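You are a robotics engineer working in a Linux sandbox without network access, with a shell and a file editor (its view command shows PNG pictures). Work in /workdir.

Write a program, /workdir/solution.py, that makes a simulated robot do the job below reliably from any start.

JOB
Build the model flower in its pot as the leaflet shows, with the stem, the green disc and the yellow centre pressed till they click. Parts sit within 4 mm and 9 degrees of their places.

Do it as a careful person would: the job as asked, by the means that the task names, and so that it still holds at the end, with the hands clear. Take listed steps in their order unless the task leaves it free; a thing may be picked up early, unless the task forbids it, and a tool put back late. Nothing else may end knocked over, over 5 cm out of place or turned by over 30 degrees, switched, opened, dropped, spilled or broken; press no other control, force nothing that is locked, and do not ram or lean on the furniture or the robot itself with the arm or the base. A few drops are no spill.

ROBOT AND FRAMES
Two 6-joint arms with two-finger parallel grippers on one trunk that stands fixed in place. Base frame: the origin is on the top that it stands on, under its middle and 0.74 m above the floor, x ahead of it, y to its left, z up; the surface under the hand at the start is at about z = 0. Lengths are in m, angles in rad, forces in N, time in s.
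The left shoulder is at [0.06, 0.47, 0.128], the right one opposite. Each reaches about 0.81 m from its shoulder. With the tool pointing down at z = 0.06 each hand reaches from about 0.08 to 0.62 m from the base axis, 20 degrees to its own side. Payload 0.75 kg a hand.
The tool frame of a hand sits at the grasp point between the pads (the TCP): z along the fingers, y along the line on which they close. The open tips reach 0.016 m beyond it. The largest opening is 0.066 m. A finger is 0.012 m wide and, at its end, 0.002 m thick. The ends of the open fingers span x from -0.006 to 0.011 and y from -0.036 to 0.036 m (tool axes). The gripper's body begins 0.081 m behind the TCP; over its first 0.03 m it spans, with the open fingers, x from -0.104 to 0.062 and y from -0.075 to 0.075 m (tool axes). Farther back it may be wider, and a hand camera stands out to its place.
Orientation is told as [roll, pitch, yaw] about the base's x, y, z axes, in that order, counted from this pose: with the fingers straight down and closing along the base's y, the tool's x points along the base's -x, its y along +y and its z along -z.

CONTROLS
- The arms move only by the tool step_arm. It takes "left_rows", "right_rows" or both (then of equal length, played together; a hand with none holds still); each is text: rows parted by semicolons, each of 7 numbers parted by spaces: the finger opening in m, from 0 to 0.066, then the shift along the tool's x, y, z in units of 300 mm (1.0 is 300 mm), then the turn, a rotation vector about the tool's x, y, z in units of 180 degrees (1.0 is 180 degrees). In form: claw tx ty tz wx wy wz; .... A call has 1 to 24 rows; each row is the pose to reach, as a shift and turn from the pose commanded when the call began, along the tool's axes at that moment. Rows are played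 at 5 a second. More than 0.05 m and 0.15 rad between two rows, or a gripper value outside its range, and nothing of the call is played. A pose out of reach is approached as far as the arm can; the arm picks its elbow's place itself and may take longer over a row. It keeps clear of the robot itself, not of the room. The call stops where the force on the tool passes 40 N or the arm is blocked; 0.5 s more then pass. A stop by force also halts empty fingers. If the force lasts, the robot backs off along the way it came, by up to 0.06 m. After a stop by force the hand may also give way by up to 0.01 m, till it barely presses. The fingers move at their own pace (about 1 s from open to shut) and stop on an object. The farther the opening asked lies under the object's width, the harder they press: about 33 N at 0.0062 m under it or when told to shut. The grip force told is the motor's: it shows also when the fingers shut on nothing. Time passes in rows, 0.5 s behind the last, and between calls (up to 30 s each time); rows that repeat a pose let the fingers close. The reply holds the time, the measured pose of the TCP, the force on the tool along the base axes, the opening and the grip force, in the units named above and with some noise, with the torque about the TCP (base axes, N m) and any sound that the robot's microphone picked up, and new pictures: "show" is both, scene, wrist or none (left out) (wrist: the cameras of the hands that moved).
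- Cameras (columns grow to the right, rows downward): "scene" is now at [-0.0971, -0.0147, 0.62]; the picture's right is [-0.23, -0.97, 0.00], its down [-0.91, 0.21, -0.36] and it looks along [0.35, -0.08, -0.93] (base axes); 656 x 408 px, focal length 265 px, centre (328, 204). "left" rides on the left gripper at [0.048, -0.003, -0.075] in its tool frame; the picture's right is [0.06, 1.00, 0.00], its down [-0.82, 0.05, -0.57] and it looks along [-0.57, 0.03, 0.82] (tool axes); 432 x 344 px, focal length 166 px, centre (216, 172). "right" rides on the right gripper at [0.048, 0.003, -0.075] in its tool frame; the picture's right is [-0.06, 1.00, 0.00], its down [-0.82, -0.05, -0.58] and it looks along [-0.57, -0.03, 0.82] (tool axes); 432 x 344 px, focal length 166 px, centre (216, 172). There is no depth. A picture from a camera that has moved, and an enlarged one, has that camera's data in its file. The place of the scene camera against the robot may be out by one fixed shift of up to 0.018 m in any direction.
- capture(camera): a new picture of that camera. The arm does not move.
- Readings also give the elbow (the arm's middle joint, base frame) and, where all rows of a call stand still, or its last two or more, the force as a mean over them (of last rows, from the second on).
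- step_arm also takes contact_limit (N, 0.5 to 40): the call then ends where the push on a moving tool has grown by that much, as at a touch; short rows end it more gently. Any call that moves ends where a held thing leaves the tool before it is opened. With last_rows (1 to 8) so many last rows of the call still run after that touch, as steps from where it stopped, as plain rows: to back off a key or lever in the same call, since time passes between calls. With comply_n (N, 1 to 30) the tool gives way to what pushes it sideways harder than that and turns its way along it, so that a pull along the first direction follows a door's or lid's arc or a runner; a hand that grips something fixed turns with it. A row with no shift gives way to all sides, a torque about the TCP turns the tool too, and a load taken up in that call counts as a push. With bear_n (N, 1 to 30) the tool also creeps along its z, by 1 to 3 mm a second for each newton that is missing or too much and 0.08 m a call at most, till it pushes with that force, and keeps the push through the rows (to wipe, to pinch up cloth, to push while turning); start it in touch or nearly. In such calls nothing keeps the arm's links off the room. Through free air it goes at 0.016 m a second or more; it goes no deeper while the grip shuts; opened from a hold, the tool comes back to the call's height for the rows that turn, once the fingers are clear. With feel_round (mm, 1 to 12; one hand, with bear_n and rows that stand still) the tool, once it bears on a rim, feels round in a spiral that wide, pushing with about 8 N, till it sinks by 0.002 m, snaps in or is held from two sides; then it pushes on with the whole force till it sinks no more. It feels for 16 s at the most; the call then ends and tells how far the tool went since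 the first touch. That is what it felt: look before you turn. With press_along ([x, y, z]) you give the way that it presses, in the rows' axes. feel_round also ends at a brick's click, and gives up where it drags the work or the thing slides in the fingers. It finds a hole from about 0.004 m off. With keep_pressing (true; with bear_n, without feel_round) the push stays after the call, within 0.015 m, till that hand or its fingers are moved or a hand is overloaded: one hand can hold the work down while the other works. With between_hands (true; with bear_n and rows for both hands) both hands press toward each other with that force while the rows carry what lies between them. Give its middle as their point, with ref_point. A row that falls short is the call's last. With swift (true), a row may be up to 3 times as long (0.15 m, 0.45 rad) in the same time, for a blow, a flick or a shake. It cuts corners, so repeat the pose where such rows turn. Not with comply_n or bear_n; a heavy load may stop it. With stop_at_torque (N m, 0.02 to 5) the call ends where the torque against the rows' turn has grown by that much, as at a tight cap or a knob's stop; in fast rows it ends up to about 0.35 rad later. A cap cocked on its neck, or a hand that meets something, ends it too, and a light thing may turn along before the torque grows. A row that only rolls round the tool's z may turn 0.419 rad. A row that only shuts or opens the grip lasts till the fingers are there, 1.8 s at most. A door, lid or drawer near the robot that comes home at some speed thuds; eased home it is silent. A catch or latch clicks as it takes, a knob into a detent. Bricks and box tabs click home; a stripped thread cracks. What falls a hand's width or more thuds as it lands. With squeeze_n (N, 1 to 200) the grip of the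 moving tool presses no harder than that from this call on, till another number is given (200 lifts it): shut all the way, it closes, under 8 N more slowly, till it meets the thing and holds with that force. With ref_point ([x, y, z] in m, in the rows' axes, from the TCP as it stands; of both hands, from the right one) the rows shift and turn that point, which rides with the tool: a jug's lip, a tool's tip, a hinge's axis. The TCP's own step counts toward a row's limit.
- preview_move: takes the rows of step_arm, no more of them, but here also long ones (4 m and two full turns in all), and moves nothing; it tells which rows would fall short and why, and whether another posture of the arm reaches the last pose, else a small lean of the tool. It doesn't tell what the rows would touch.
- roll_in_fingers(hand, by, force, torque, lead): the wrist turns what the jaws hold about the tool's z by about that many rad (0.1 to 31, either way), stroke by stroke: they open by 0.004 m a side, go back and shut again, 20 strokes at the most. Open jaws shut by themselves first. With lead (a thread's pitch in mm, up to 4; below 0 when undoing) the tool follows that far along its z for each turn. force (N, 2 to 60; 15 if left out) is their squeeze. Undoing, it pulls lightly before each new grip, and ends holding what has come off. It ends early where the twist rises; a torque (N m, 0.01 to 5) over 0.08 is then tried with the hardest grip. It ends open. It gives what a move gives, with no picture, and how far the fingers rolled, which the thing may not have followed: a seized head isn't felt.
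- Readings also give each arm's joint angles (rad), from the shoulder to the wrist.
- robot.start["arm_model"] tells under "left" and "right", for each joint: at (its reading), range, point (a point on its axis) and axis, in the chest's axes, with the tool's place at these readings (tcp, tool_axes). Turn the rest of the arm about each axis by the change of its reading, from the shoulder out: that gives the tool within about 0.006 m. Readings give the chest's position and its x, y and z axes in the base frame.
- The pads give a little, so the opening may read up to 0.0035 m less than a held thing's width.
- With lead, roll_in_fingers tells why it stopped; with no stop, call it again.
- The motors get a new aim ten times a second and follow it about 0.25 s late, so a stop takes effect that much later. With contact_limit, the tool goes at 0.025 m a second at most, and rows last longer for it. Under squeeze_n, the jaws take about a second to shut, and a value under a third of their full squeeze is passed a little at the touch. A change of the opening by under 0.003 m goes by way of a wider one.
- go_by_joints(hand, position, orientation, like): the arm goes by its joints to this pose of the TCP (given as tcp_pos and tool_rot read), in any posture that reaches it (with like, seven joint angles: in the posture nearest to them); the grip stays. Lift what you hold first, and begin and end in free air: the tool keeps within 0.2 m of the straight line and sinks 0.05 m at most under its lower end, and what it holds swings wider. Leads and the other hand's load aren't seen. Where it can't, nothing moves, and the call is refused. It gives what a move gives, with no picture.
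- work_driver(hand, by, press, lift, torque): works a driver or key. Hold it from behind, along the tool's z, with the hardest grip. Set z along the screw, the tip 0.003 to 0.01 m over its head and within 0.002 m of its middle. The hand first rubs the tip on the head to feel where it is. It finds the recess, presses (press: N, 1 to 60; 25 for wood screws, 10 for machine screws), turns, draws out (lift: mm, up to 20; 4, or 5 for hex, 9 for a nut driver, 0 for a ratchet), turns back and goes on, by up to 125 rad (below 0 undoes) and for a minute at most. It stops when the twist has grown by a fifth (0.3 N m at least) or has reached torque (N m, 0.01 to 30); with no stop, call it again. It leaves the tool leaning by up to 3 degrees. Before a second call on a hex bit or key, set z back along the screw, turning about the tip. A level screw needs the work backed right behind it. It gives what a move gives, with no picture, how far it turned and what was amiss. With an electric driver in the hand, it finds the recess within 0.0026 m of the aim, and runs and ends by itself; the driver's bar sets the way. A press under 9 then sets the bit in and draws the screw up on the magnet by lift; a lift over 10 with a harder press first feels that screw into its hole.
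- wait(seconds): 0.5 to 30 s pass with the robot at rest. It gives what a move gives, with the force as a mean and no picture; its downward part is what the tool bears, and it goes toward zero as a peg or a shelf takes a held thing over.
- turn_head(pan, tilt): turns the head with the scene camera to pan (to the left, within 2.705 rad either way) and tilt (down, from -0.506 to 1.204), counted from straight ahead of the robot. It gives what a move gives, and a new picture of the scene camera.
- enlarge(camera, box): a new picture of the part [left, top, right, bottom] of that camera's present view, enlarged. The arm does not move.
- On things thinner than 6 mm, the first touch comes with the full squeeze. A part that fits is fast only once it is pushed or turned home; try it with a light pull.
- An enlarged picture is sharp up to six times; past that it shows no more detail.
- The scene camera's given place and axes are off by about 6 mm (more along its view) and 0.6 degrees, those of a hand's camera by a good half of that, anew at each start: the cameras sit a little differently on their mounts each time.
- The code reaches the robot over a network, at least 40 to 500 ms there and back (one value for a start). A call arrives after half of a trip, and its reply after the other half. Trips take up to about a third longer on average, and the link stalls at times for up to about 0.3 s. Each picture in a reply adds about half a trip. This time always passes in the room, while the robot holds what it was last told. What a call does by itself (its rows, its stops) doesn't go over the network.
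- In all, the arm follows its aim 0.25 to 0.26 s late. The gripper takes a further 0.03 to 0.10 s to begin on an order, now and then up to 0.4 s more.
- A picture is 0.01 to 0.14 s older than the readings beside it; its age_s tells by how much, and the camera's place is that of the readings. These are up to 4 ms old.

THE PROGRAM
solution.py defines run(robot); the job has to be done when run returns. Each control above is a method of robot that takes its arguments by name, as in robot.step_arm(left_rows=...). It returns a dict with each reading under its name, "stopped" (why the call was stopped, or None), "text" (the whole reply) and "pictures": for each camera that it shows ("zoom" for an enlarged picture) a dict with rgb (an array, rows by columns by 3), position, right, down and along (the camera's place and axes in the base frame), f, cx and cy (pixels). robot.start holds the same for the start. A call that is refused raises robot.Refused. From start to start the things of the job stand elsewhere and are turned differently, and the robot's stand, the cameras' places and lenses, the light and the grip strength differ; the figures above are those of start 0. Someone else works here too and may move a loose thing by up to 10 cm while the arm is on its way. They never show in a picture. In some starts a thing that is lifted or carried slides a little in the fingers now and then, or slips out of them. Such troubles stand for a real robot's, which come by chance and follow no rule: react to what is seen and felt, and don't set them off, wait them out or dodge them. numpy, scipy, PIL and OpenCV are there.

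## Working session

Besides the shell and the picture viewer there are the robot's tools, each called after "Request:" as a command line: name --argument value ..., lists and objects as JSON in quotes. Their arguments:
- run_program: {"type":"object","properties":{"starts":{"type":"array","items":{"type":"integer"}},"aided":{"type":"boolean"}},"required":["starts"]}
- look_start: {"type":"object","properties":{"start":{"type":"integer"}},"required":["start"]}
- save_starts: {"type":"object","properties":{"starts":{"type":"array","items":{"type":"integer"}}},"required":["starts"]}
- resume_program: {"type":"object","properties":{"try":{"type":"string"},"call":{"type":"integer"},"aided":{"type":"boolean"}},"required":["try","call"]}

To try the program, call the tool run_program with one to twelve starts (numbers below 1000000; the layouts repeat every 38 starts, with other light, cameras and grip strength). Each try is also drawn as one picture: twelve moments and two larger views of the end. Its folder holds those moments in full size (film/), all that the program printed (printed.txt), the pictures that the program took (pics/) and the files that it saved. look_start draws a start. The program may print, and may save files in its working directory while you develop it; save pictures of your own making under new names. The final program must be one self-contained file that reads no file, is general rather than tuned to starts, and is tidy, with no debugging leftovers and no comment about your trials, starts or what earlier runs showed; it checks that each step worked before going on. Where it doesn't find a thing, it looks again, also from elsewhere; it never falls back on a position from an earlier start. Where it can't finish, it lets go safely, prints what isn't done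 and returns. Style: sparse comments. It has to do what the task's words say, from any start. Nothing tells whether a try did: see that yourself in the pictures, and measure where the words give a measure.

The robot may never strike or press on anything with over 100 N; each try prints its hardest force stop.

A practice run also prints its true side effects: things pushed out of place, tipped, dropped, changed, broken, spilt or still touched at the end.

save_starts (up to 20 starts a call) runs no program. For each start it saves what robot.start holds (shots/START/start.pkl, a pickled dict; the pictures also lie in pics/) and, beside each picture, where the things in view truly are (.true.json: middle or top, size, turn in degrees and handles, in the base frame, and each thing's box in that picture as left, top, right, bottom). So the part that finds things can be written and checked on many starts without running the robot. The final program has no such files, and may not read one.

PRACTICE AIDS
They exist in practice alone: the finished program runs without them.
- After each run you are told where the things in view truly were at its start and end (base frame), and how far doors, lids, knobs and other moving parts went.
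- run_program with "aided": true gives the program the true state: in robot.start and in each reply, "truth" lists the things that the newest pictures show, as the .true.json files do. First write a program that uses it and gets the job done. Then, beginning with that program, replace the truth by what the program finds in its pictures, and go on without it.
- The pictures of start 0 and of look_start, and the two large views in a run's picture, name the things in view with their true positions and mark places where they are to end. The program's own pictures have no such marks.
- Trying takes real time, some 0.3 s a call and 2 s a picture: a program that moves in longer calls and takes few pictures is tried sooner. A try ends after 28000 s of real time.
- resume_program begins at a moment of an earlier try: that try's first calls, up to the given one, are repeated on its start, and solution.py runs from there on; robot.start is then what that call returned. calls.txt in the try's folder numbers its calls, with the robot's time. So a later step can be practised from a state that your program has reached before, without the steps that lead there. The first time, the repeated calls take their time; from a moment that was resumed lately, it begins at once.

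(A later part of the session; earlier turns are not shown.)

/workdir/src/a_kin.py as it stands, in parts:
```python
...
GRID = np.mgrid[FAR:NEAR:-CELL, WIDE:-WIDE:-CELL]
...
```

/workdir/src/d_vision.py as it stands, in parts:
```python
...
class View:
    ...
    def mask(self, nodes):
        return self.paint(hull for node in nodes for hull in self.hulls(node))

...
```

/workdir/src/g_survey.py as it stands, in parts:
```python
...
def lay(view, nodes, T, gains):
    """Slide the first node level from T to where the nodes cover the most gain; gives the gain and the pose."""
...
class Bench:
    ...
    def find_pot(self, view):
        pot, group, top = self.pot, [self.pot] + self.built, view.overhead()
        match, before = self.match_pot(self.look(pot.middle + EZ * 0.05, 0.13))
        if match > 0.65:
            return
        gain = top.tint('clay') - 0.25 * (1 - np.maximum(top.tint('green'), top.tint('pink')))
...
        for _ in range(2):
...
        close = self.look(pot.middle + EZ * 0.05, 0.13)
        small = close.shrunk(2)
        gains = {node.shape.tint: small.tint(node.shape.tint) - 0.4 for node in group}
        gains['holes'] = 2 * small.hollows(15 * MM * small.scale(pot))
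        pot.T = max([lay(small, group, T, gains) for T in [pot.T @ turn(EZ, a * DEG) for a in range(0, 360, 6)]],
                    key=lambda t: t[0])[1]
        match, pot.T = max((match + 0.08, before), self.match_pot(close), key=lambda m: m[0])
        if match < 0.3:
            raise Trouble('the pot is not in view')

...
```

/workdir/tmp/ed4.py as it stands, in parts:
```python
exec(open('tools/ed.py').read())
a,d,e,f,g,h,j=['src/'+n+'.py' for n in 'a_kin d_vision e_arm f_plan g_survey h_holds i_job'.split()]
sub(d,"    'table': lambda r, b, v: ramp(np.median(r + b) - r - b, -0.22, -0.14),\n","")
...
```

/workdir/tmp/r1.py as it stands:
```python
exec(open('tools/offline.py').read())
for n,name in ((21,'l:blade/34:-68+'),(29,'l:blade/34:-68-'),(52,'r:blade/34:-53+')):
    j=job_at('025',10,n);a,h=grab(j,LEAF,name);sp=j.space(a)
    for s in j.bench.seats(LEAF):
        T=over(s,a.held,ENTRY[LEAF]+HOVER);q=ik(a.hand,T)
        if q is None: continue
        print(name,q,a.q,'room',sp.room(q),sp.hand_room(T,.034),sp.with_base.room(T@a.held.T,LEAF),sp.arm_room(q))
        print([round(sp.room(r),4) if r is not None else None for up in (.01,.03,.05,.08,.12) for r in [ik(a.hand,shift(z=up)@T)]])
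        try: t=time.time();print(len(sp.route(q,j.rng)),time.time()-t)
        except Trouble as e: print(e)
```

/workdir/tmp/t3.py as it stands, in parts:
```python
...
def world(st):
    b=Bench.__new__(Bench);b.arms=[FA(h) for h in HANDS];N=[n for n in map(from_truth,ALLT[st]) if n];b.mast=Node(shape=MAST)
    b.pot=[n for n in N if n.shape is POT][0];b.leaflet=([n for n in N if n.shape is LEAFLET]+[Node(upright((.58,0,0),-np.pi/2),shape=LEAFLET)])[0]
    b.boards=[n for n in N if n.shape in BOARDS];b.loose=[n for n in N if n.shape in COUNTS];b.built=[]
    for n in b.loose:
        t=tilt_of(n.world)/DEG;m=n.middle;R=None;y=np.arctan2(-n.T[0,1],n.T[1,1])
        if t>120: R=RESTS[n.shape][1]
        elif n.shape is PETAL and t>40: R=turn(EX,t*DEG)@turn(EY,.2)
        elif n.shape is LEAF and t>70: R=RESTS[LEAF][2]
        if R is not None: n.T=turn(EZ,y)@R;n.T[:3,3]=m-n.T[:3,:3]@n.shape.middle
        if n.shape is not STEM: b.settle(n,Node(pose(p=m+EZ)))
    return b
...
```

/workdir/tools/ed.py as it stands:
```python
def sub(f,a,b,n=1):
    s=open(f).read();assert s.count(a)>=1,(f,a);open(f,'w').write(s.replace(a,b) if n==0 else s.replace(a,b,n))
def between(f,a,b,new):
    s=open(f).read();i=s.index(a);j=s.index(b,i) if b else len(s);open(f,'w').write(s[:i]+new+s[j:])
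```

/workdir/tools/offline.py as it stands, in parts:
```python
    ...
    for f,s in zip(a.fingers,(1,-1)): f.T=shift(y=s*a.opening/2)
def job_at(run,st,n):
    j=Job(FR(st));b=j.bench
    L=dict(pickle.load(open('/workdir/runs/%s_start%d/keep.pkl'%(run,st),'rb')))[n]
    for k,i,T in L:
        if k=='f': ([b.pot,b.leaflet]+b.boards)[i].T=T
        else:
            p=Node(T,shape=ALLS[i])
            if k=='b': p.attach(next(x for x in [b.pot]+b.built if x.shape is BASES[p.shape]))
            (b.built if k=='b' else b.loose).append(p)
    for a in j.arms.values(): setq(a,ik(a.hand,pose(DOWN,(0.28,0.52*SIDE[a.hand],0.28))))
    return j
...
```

View /workdir/tmp/a.png

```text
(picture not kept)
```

```bash
cd /workdir; cat > tmp/ed5.py <<'E'
exec(open('tools/ed.py').read())
a,d,e,f,g,h,j=['src/'+n+'.py' for n in 'a_kin d_vision e_arm f_plan g_survey h_holds i_job'.split()]
sub(g,"""        for _ in range(2):
            pot.T = lay(top, [pot], pot.T, {'clay': gain * (1 - top.mask([self.leaflet])) * (GRID[0] < self.wall)})[1]
""","""        gain *= (1 - top.mask([self.leaflet])) * (GRID[0] > 0) * (GRID[0] < self.wall) * (np.abs(GRID[1]) < 0.5)
        for _ in range(2):
            pot.T = lay(top, [pot], pot.T, {'clay': gain})[1]
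""")
E
python3 tmp/ed5.py; export OMP_NUM_THREADS=1 OPENBLAS_NUM_THREADS=1; (python3 tmp/t4.py 1 2 4 > tmp/o1.txt 2>&1 &); python3 tmp/t4.py 6 10 11 | sed 's/ [0-9]*:[0-9]*\/[0-9]*//g'; sleep 8; cat tmp/o1.txt| sed 's/ [0-9]*:[0-9]*\/[0-9]*//g'; sed -i 's/^def job_at(run,st,n):/def job_at(run,st,n,wall=.724):/; s/j=Job(FR(st));b=j.bench$/j=Job(FR(st));b=j.bench;b.wall=wall/' tools/offline.py; python3 tmp/r1.py | grep -v '^\[' | cut -c1-60; sed -i 's/b.built=\[\]$/b.built=[];b.wall=.724/; s/upright((.58,0,0)/upright((.6,0,0)/' tmp/t3.py; python3 tmp/t3.py 3 5 8 9
```

```text
6 wall 0.624 leaflet [0.504 0.067](1,180)(1,180)(1,180)(0,180)
10 wall 0.724 leaflet [0.607 0.059](1,180)(1,180)(1,180)(1,180)(1,180)(1,180)
11 wall 0.724 leaflet [ 0.609 -0.05 ](1,180)
1 wall 0.724 leaflet [ 0.6   -0.031](1,179)
2 wall 0.728 leaflet [ 0.589 -0.081](1,180)
4 wall 0.572 leaflet [ 0.451 -0.03 ](1000,57)(1,180)(2,180)
l:blade/34:-68+ [-1.14   0.9    0.809  1.155  1.723 -1.789] 
4 5.891034126281738
l:blade/34:-68+ [-0.665  0.921  0.769 -1.153  1.753  1.782] 
5 6.201195955276489
l:blade/34:-68- [-1.144  0.908  0.813  1.153  1.721  1.34 ] 
4 5.459843397140503
l:blade/34:-68- [-0.662  0.929  0.773 -1.15   1.752 -1.347] 
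5 0.5499656200408936
r:blade/34:-53+ [ 1.036  0.603  1.196 -0.614  0.542  0.781] 
2 6.8463475704193115
3 t10 S:l0/0 L:r!0/4 L:l!0/6 D:r0/1 P:l1/1 P:r1/1 P:r0/0 P:r0/0 P:l0/1 P:r0/1 askew P:l4/4 P:l_r1/0 C:l0/1
5 t13 S:l0/0 L:l!0/4 L:l^r!0/4 D:r0/1 P:l0/0 P:l0/0 P:l0/0 P:l0/0 P:r0/1 P:r0/1 P:r1/1 askew P:l_l7/1 C:l0/1
8 t12 S:l0/0 L:l!0/5 L:r_l!0/4 D:l0/1 P:l0/0 P:r1/1 P:l0/0 P:l0/1 P:r1/1 P:l^r1/1 P:r_l0/1 P:r^l_r1/1 C:l0/1
9 t14 S:l0/0 L:r!0/5 L:l^r_l!2/5 D:r0/1 P:r0/0 P:l0/0 P:r0/1 P:l0/1 P:r1/1 P:r0/1 P:r_l0/1 askew P:l_l6/0 C:l0/1
```

```bash
cd /workdir && ls && cat mk.sh && wc -l src/*.py exp/trace.py && sh mk.sh && python3 -c "import solution"
```

```text
exp
mk.sh
pics
runs
shots
solution.py
src
src_023
src_025
start0
tmp
tools
cat src/*.py exp/trace.py > solution.py && python -c "import solution"
   158 src/a_kin.py
    78 src/b_shape.py
    72 src/c_parts.py
   359 src/d_vision.py
   205 src/e_arm.py
   124 src/f_plan.py
   300 src/g_survey.py
   267 src/h_holds.py
   514 src/i_job.py
   118 exp/trace.py
  2195 total
```

```bash
cd /workdir && cat src/i_job.py
```

```text
# ---------------------------------------------------------------- the job

# Height of the mouth above the seat, and the elevation from which the other hand watches it.
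MOUTH = {STEM: (0, 28), LEAF: (0, 28), DISC: (-0.023, 5), PETAL: (0, 28), CENTRE: (0.004, 10)}
PECK = 2.5 * MM
SLIPS = (EY, 12), (EY, 28), (EX, 20), (EY, 50), (EX, 45), (EY, 75), (EX, 80)


def over(seat, part, height, aside=(0, 0)):
    """The tool pose that holds the part above its seat."""
    return seat.world @ shift(*aside, height) @ inv(part.T)


def foot_of(part, seat):
    return apply(inv(seat.world) @ part.world, EZ * part.shape.low[2])[:2]


class Job:
    def __init__(self, robot):
        self.rng = np.random.default_rng(0)
        self.arms = {hand: Arm(robot, hand, self.heard) for hand in HANDS}
        self.bench = Bench(robot, list(self.arms.values()))
        self.clicked, self.doubts, self.step, self.proud, self.failures = False, [], None, None, 0

    def heard(self, reply):
        self.clicked |= any(line.startswith('heard') and ('snap' in line or 'click' in line)
                            for line in reply['text'].splitlines())
        for arm in self.arms.values():
            arm.note(reply)

    def other(self, arm):
        return self.arms[OTHER[arm.hand]]

    def space(self, arm, more=()):
        other = self.other(arm)
        return Space(arm, self.bench.things + other.body + other.load + list(more), self.bench.wall)

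    def sights(self, views, nodes):
        return [Sight(view, node, self.bench.blockers + self.bench.limbs) for view in views for node in nodes]

    # ------------------------------------------------------------ moving

    def go(self, arm, T):
        q = ik(arm.hand, T, 0.02)
        if q is None:
            raise Trouble('%s arm cannot reach' % arm.hand)
        arm.forget()
        arm.travel(self.space(arm).route(q, self.rng))

    def park(self, arm):
        T = pose(DOWN, (0.28, 0.52 * SIDE[arm.hand], 0.28))
        if max(gap(arm.read, T)) > 0.05:
            self.go(arm, T)

    def post(self, arm, marks, blockers, elevation, distances, avoid, ghosts=()):
        """Bring the hand's camera to where it sees the marks."""
        arm.claw = FULL_OPEN
        options = self.space(arm, ghosts).lookouts(marks, blockers, elevation, distances, avoid, self.whim)
        for q in itertools.islice(options, 4):
            try:
                route = self.space(arm).route(q, self.rng)
            except Trouble:
                continue
            arm.forget()
            return arm.travel(route)
        raise Trouble('no place for the %s hand to look from' % arm.hand)

    def whim(self):
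        return self.rng.uniform(0, min(self.failures + len(self.doubts), 4))

    # ------------------------------------------------------------ looking

    def take_stock(self):
        for arm in sorted(self.arms.values(), key=lambda arm: -SIDE[arm.hand] * arm.read[1, 3]):
            self.park(arm)
        self.bench.survey()
        if self.proud not in self.bench.built:
            self.proud = None

    def search(self, shape):
        """Look with the hands' cameras where the scene camera may have missed a part."""
        bench = self.bench
        x, y, _ = bench.pot.middle
        places = [(x + 0.09, y), (x, y), (0.55, 0.3), (0.55, -0.3), (0.3, 0.3), (0.3, -0.3), (0.02, 0.2), (0.02, -0.2)]
        for (x, y), arm in itertools.product(places, self.arms.values()):
            if y * SIDE[arm.hand] < -0.15:
                continue
            try:
                self.post(arm, box(-20, 20, -20, 20, 10, 30) * MM + (x, y, 0), bench.blockers, 50, (0.24, 0.3), [EX])
            except Trouble:
                continue
            view = arm.overview()
            lock_on([(view, [bench.pot] + bench.boards + bench.built + bench.loose, arm.fingers)], arm.tool,
                    bench.blockers + arm.fingers, 0.03, arm.trust())
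            bench.discover(view, arm.look, arm.fingers)
            self.park(arm)
            if any(part.shape is shape for part in bench.loose):
                return
        raise Trouble('cannot find a %s' % NAMES[shape])

    def inspect(self, part):
        """Look at a loose part from two sides to learn just how it lies."""
        bench, shots = self.bench, []
        avoid = [unit(bench.scene.eye.world[:3, 3] - part.middle)]
        if part.shape in (PETAL, LEAF):
            avoid.append(unit(part.world[:3, 0] * [1, 1, 0]))
        marks = apply(part.world, part.shape.dots[::len(part.shape.dots) // 20]) + EZ * 0.003
        for arm in sorted(self.arms.values(), key=lambda arm: -SIDE[arm.hand] * part.middle[1]):
            while len(shots) < 2:
                try:
                    self.post(arm, marks, [node for node in bench.blockers if node is not part], 45, (0.16, 0.2), avoid)
                except Trouble:
                    self.park(arm)
                    break
                shots.append(arm.snapshot(part.middle, part.shape.radius + 0.04))
                avoid.append(unit(arm.eye.world[:3, 3] - part.middle))
        if not shots or bench.pin_down(part, shots) < 0.42:
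            bench.loose = [node for node in bench.loose if norm(node.middle - marks.mean(0)) > 0.08 and node is not part]
            raise Trouble('the %s is not where it was' % NAMES[part.shape])

    def refit(self, sights, free, arms, reaches):
        """Fit the free nodes together with the arms' tools, which stay near their readings."""
        pot = self.bench.pot
        prior = {pot: upright(pot.T[:3, 3] * [1, 1, 0], yaw_of(pot.T)), **{arm.tool: arm.read for arm in arms}}
        fit(sights, {**free, **{arm.tool: arm.trust() for arm in arms}}, reaches, prior)
        for arm in arms:
            arm.adopt()

    def aim(self, arm, part, first=False):
        """Learn where the tool is against the part that it approaches."""
        bench = self.bench
        view = arm.look(part.middle, part.shape.radius + (0.03 if first else 0.01))
        nodes = [part] + [node for node in bench.built + [bench.pot] if part in bench.built and node is not part]
        sights = self.sights([view], nodes)
        if first:
            lock_on([(view, nodes, arm.fingers)], arm.tool, bench.blockers + bench.limbs, 0.03, 0.5 * arm.trust())
        weights = slack(2, 3) if part is self.other(arm).held else slack(1, 0.4)
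        self.refit(sights, {part: weights}, [arm], (10, 6, 4, 3))
        if tally(sights) < 0.4:
            raise Trouble('the %s is not where it was' % NAMES[part.shape])

    def find_load(self, arm, views=None):
        """See how the part sits in the fingers; gives whether that was made out."""
        part = arm.held
        if arm.opening < 0.8 * MM:
            raise Trouble('the %s slipped out' % NAMES[part.shape])
        views = views or [eye.look(part.middle, part.shape.radius + 0.02) for eye in (arm, self.bench)]
        sights = self.sights(views, [part])
        unknown = best = 0.33, part.T, arm.tool.T
        for axis, angle in [(EY, 0)] + [(axis, s * angle) for axis, angle in SLIPS for s in (1, -1)]:
            part.T, arm.tool.T = pose(p=TIP) @ turn(axis, angle * DEG) @ pose(p=-TIP) @ unknown[1], unknown[2]
            self.refit(sights, {part: slack(3, 4)}, [arm], (24, 14, 8, 5, 3))
            best = max(best, (tally(sights) - abs(angle) ** 0.5 / 60, part.T, arm.tool.T), key=lambda b: b[0])
            if best[0] > 0.7:
                break
        _, part.T, arm.tool.T = best
        arm.adopt()
        return best is not unknown

    def check_load(self, arm):
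        name = NAMES[arm.held.shape]
        if not self.find_load(arm):
            self.lay_aside(arm)
            raise Trouble('the %s sat badly in the fingers' % name)

    def views_of(self, arm, part, point, radius):
        both = norm(part.middle - point) / 2 + max(part.shape.radius, 0.04)
        return [self.other(arm).look(point, radius), self.bench.look(point, radius),
                arm.look((part.middle + point) / 2, both)]

    def adjust(self, views, part, seat, weights):
        """Fit the part, what it goes into and the hands to all the pictures at once; gives whether they agree."""
        pot = self.bench.pot
        landmarks = [node for node in self.bench.built if node.shape is not LEAF and node is not part] + [pot]
        own, marks = self.sights(views, [part]), [self.sights([view], landmarks) for view in views]
        free = {seat.parent: slack([0.3, 0.3, 1], [0.3, 0.3, 1]), pot: slack([1.5, 1.5, 0.7], [0.3, 0.3, 1]),
                part: weights, **{node: slack(0.3, 1) for node in landmarks if node.shape is PETAL}}
        self.refit(own + sum(marks, []), free, self.bench.arms, (16, 10, 6, 4, 3))
        return (tally(own) > 0.4 and max(sight.score() for sight in own[:2]) > 0.4
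                and all(tally(group) > 0.3 or edge_count(group) < 40 for group in marks[::2]))

    def watch(self, arm, seat, first=False):
        """Where the held part is against its seat, from the other hand's, the scene and its own camera."""
        part, other, bench = arm.held, self.other(arm), self.bench
        point = seat.world[:3, 3] + EZ * (MOUTH[part.shape][0] + (0.025 if first else 0.01))
        views = self.views_of(arm, part, point, 0.1 if first else 0.06)
        if not first:
            return inv(seat.world) @ part.world if self.adjust(views, part, seat, slack(2, 3)) else self.watch(arm, seat, True)
        blockers, flower = bench.blockers + bench.limbs, bench.built[::-1] + [bench.pot]
        alike = [node for node in bench.built + bench.loose if node.shape.tint == part.shape.tint]
        fit(self.sights(views[2:], [part]), {part: slack(3, 2)}, (20, 12, 6, 3))
        lock_on([(views[0], flower, other.fingers + arm.fingers + [part])], other.tool, blockers, 0.035, 0.5 * other.trust())
        lock_on([(view, [part], arm.fingers + alike) for view in views[:2]] + [(views[2], flower, arm.fingers + [part])],
                arm.tool, blockers, 0.02, 0.5 * arm.trust())
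        if not (self.adjust(views, part, seat, slack(2, 3))
                or self.find_load(arm, views) and self.adjust(views, part, seat, slack(2, 3))):
            raise Trouble('cannot see the %s over its place' % NAMES[part.shape])
        return inv(seat.world) @ part.world

    def sits(self, arm, part, seat):
        """Whether a part that was let go is down in its seat; raises if it is not even in."""
        part.T = seat.T @ shift(z=1.5 * MM)
        seen = self.adjust(self.views_of(arm, part, part.middle, 0.08), part, seat, slack(3, 5))
        D = inv(seat.world) @ part.world
        if not seen or norm(D[:2, 3]) > 5 * MM or D[2, 3] > ENTRY[part.shape] - 2 * MM:
            if not self.clicked:
                self.bench.built.remove(part)
                raise Trouble('the %s did not stay in' % NAMES[part.shape])
            part.T = seat.T.copy()
        return self.clicked if part.shape in CLICKING else D[2, 3] < 2.2 * MM and tilt_of(D) < 8.5 * DEG

    # ------------------------------------------------------------ handling

    def take(self, arm, part, hold, opening):
        def at(back):
            return part.world @ hold.T @ shift(z=-back)

        def approach(back, step, within=None):
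            arm.glide(at(back), step, within)
            self.aim(arm, part)
            return gap(arm.tool.T, at(back))[0]

        arm.claw = opening
        self.go(arm, at(STANDOFF))
        self.aim(arm, part, True)
        arm.way_out = -0.04 * at(0)[:3, 2]
        if approach(0.02, 0.012, 1.4 * MM) > 2 * MM:
            approach(0.02, 0.012, MM)
        miss = approach(0, 0.005)
        if 1.2 * MM < miss < 6 * MM:
            miss = approach(0, 0.005, 0.8 * MM)
        if miss > 6 * MM:
            raise Trouble('the %s hand cannot get at the %s' % (arm.hand, NAMES[part.shape]))
        if miss < 2 * MM and part in self.bench.loose:
            arm.learn()
        arm.grip(0)
        if not 0.8 * MM < arm.opening < hold.width + 4 * MM:
            arm.grip(opening)
            raise Trouble('the %s hand missed the %s' % (arm.hand, NAMES[part.shape]))
        arm.way_out = None

    def pick(self, part, step):
        arm = self.arms[step.hold.hand]
        self.park(self.other(arm))
        self.take(arm, part, step.hold, step.where)
        self.bench.loose.remove(part)
        part.attach(arm.tool)
        arm.held, arm.hold, arm.way_out = part, step.hold, EZ * LIFT
        arm.glide(shift(z=LIFT) @ arm.tool.T, 0.005)
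        arm.way_out = None

    def let_go(self, arm, parent=None):
        part, arm.way_out = arm.held, -0.04 * arm.tool.T[:3, 2]
        arm.glide(arm.tool.T)
        part.attach(parent)
        arm.held = None
        arm.grip(max(freeing(arm.hold), arm.opening + 0.004))
        self.back_off(arm)

    def back_off(self, arm):
        way, arm.way_out = arm.way_out, None
        if way is not None:
            arm.glide(pose(p=way) @ arm.tool.T, 0.006)

    def hand_over(self, giver, step):
        taker, part = self.other(giver), giver.held
        self.park(taker)
        self.go(giver, step.where @ inv(part.T))
        planned = part.T
        self.check_load(giver)
        if max(np.divide(gap(planned, part.T), (7 * MM, 10 * DEG))) > 1:
            raise Trouble('the %s turned in the fingers' % NAMES[part.shape])
        self.take(taker, part, step.hold, min(step.hold.width + 0.015, FULL_OPEN))
        taker.held, taker.hold = part, step.hold
        self.let_go(giver, taker.tool)
        self.park(giver)

    def set_down(self, arm, where):
        part = arm.held
        self.park(self.other(arm))
        self.go(arm, shift(z=0.04) @ where @ inv(part.T))
        self.find_load(arm)
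        arm.way_out = EZ * LIFT
        arm.glide(where @ inv(part.T), 0.005)
        self.bench.loose.append(part)
        self.let_go(arm)

    def find_socket(self, arm):
        """Show the disc's underside to the scene camera to learn how its square socket lies."""
        disc, eye, space, options = arm.held, self.bench.scene.eye.world[:3, 3], self.space(arm), []
        for _ in range(3000):
            p = self.rng.uniform((0.1, -0.05, 0.28), (0.3, 0.25, 0.45)) * [1, SIDE[arm.hand], 1]
            off = self.rng.uniform(-0.6, 0.6, 3) * [1, 1, 0]
            R = Rotation.align_vectors([p - eye], [EZ])[0].as_matrix() @ rot(off) @ rot(EZ * self.rng.uniform(0, 7))
            q = ik(arm.hand, pose(R, p) @ inv(disc.T), 0.1)
            if q is not None:
                options.append((2 * norm(off) + 0.3 * norm(q - arm.q) + 5 * p[2], q))
        for _, q in sorted(options, key=lambda option: option[0]):
            if space.room(q) > 0.025:
                self.go(arm, fk(arm.hand, q))
                break
        view = self.bench.look(disc.middle, 0.06)
        lock_on([(view, [disc], [])], arm.tool, arm.fingers, 0.025, 0.3 * arm.trust())
        sights, before, scores = self.sights([view], [disc]), disc.T, []
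        for angle in (0, np.pi / 4):
            disc.T = before @ turn(EZ, angle)
            fit(sights, {disc: slack(2, 4)}, (6, 4, 3))
            scores.append(sum(m.mean() for m in sights[0].matches()[1:]))
        disc.T = before @ turn(EZ, np.pi / 4 * np.argmax(scores))
        if abs(scores[0] - scores[1]) < 0.15:
            raise Trouble("cannot make out the disc's socket")

    def insert(self, arm, seat):
        part, entry = arm.held, ENTRY[arm.held.shape]
        mouth, elevation = MOUTH[part.shape]
        self.park(self.other(arm))
        self.go(arm, over(seat, part, entry + HOVER))
        poses = over(seat, part, entry + 3 * MM), over(seat, part, 0), over(seat, part, 0) @ shift(z=-0.04)
        ghosts = [arm.ghost(q, freeing(arm.hold)) for q in [ik(arm.hand, T, 0) for T in poses] + [arm.q] if q is not None]
        avoid = [unit(self.bench.scene.eye.world[:3, 3] - seat.world[:3, 3])]
        if part.shape not in CLICKING:
            avoid.append(0.8 * seat.world[:3, 0])
        self.post(self.other(arm), apply(seat.world, box(-4, 4, -4, 4, 2, 8) * MM + EZ * mouth),
                  ghosts[0] + [n for n in self.bench.built if n.shape in (LEAF, PETAL) or part.shape is LEAF],
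                  elevation, (0.19, 0.25), avoid, sum(ghosts, []))
        self.watch(arm, seat, True)
        arm.way_out, self.clicked = EZ * (entry + 0.015), False
        self.enter(arm, seat)
        self.send_home(arm, seat)

    def line_up(self, arm, seat):
        part = arm.held
        for _ in range(3):
            arm.glide(over(seat, part, ENTRY[part.shape] + PECK), 0.005, 0.8 * MM)
            D = self.watch(arm, seat)
            if norm(foot_of(part, seat)) < 1.2 * MM and norm(rotvec(D)) < 3 * DEG:
                break

    def enter(self, arm, seat):
        """Set the part lightly on its hole until it sinks in."""
        part, entry, drift = arm.held, ENTRY[arm.held.shape], np.zeros(2)
        for attempt in range(12):
            spot = self.rng.normal(0, 0.1 * MM * attempt, 2) * (attempt % 3 > 0)
            if attempt:
                arm.glide(over(seat, part, entry + PECK, spot - drift), 0.002)
            if attempt % 3 == 0:
                self.line_up(arm, seat)
            arm.push(over(seat, part, entry - PECK, spot - drift), 5)
            if (inv(seat.world) @ part.world)[2, 3] < entry - PECK and self.watch(arm, seat)[2, 3] < entry - PECK:
                return
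            drift += 0.6 * np.clip(foot_of(part, seat) - spot, -1.5 * MM, 1.5 * MM)
        raise Trouble('the %s would not go in' % NAMES[part.shape])

    def send_home(self, arm, seat):
        part, space = arm.held, self.space(arm)
        for each in self.arms.values():
            each.learn()
        for height in np.arange(0, ENTRY[part.shape] - 5 * MM, MM):
            if space.hand_room(over(seat, part, height), arm.opening) > -2 * MM:
                break
        arm.push(over(seat, part, height), 9 if part.shape in CLICKING and not self.clicked else 2)
        if not self.clicked and self.watch(arm, seat)[2, 3] > ENTRY[part.shape] - 3.5 * MM:
            raise Trouble('the %s sticks' % NAMES[part.shape])
        self.bench.built.append(part)
        self.proud = None if self.clicked else part
        self.let_go(arm, seat.parent)
        if self.sits(arm, part, seat):
            self.proud = None
        for _ in range(2):
            if self.proud:
                self.press(part, [arm])

    def press(self, part, arms):
        """Push a part home with the closed fingertips."""
        top = {STEM: (0, 0, 119.2), LEAF: (-2.5, 0, 15.3), DISC: (0, 0, 9.5), PETAL: (-1, 0, 3.8), CENTRE: (0, 0, 22)}
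        planner, options = Planner(self.bench, part, {}, [], self.rng), []
        for hold in holds('top', 0, top[part.shape], 0.5, all_round(-EZ), (5, 20, 35)):
            T = part.world @ hold.T
            if self.arms[hold.hand] in arms:
                own = min(part.shape.distance(apply(hold.T, finger.dots)).min() for finger in FINGERS.values())
                cost = planner.through(hold, [(T, -2)], 0) + planner.through(hold, [(shift(z=0.03) @ T, 3)], 0.04)
                options.append((cost + risk(own + 2 * MM) + 3 * hold.T[2, 2] + self.whim(), hold))
        cost, hold = min(options, key=lambda option: option[0])
        if cost == NEVER:
            raise Trouble('cannot get at the %s to press it' % NAMES[part.shape])
        arm, self.clicked = self.arms[hold.hand], False
        arm.claw = 0.04
        self.go(arm, shift(z=0.03) @ part.world @ hold.T)
        self.aim(arm, part, True)
        arm.grip(0.001)
        arm.way_out, T = EZ * 0.03, part.world @ hold.T
        for force in (6, 11, 16) if part.shape in CLICKING else (5,):
            if not self.clicked:
                arm.glide(shift(z=4 * MM) @ T, 0.005, MM)
                arm.push(T, force)
        self.back_off(arm)
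        if self.clicked or part.shape not in CLICKING:
            self.proud = None

    # ------------------------------------------------------------ deciding

    def choose(self, shape):
        """The next part, and its seats priced so that the other parts keep those that suit them."""
        bench = self.bench
        if not any(part.shape is shape for part in bench.loose):
            self.search(shape)
        parts, seats = [part for part in bench.loose if part.shape is shape], bench.seats(shape)
        if COUNTS[shape] == 1:
            return parts[0], None
        ways = [hold for hold in HOLDS[shape] if hold.cost < NEVER]
        planners = [Planner(bench, part, {}, [], self.rng) for part in parts]
        picks = np.array([[planner.pick(hold, planner.part.world)[0] for hold in ways] for planner in planners])
        puts = np.array([[planners[0].insertion(hold, seat.world) for seat in seats] for hold in ways])
        costs = np.minimum((picks[:, :, None] + puts).min(1), 8)
        # What lies by the pot is harder to get at once the flower spreads over it.
        costs += [[6 * ramp(norm((part.middle - bench.pot.middle)[:2]), 0.1, 0.16)] for part in parts]
        row, column = min(zip(*linear_sum_assignment(costs)), key=lambda pair: costs[pair] + self.whim())
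        return parts[row], seats[column]

    def next_step(self, part, wanted, held=None):
        seats = {seat: 2.0 * bool(wanted and gap(seat.T, wanted.T)[0] > MM) for seat in self.bench.seats(part.shape)}
        self.step = Planner(self.bench, part, seats, self.doubts, self.rng).plan(held)[0]
        return self.step

    def advance(self, shape):
        """Bring one part of this shape to its seat, or to a better place on the table."""
        wanted = None
        if not any(arm.held for arm in self.arms.values()):
            part, wanted = self.choose(shape)
            self.inspect(part)
            self.pick(part, self.next_step(part, wanted))
        while arm := next((arm for arm in self.arms.values() if arm.held), None):
            self.check_load(arm)
            if arm.held.shape is DISC and arm.hold.cost < NEVER:
                self.find_socket(arm)
            step = self.next_step(arm.held, wanted, dataclasses.replace(arm.hold, T=inv(arm.held.T)))
            if step.kind == 'pass':
                self.hand_over(arm, step)
            elif step.kind == 'rest':
                self.set_down(arm, step.where)
            elif step.kind == 'aside':
                self.lay_aside(arm)
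            else:
                self.insert(arm, step.where)

    def lay_aside(self, arm):
        """Put down whatever the hand holds, however it hangs."""
        part, planner = arm.held, Planner(self.bench, arm.held, {}, [], self.rng)
        for spot in planner.spots:
            T = pose(rot(EZ * yaw_of(spot)) @ DOWN, apply(spot, part.shape.middle))
            T[2, 3] += lowest(spot, part.shape) + 2 * MM - min(lowest(T @ part.T, part.shape), apply(T, TIP)[2])
            if (planner.through(arm.hold, [(T, 0), (shift(z=0.04) @ T, 15)], freeing(arm.hold)) < 2.5
                    and planner.spaces[arm.hand].with_base.room(T @ part.T, part.shape) > 0):
                return self.set_down(arm, T @ part.T)
        raise Trouble('no room to put the %s down' % NAMES[part.shape])

    def recover(self, give_up):
        for arm in self.arms.values():
            if arm.held:
                arm.grip(0)
                if arm.opening < 0.8 * MM:
                    arm.held = None
            self.back_off(arm)
        for arm in self.arms.values():
            if arm.held and give_up:
                self.lay_aside(arm)

    def undone(self):
        built = [part.shape for part in self.bench.built if part is not self.proud]
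        return [shape for shape, count in COUNTS.items() for _ in range(count - built.count(shape))]

    def build(self):
        for arm in self.arms.values():
            arm.resync()
            self.park(arm)
            arm.calibrate()
        self.bench.calibrate()
        fewest, rounds = len(self.undone()), 0
        while rounds < 16:
            rounds, self.step = rounds + 1, None
            try:
                self.recover(self.failures % 3 == 2)
                self.take_stock()
                if not self.undone():
                    return
                if self.proud:
                    self.press(self.proud, self.bench.arms)
                else:
                    self.advance(self.undone()[0])
                self.failures = 0
            except (Trouble, self.bench.robot.Refused) as trouble:
                print('Setback: %s.' % trouble)
                self.failures += 1
                self.doubts += [self.step] if self.step else []
            if len(self.undone()) < fewest:
                fewest, rounds, self.doubts = len(self.undone()), 0, []

    def withdraw(self):
        self.recover(True)
        for arm in self.arms.values():
            self.park(arm)


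def run(robot):
    job = Job(robot)
    for stage in (job.build, job.withdraw):
        try:
            stage()
        except (Trouble, robot.Refused) as trouble:
            print('Stopped: %s.' % trouble)
    undone = ', '.join(NAMES[shape] for shape in job.undone())
    print('Not done: %s.' % undone if undone else 'The flower is built.')
```

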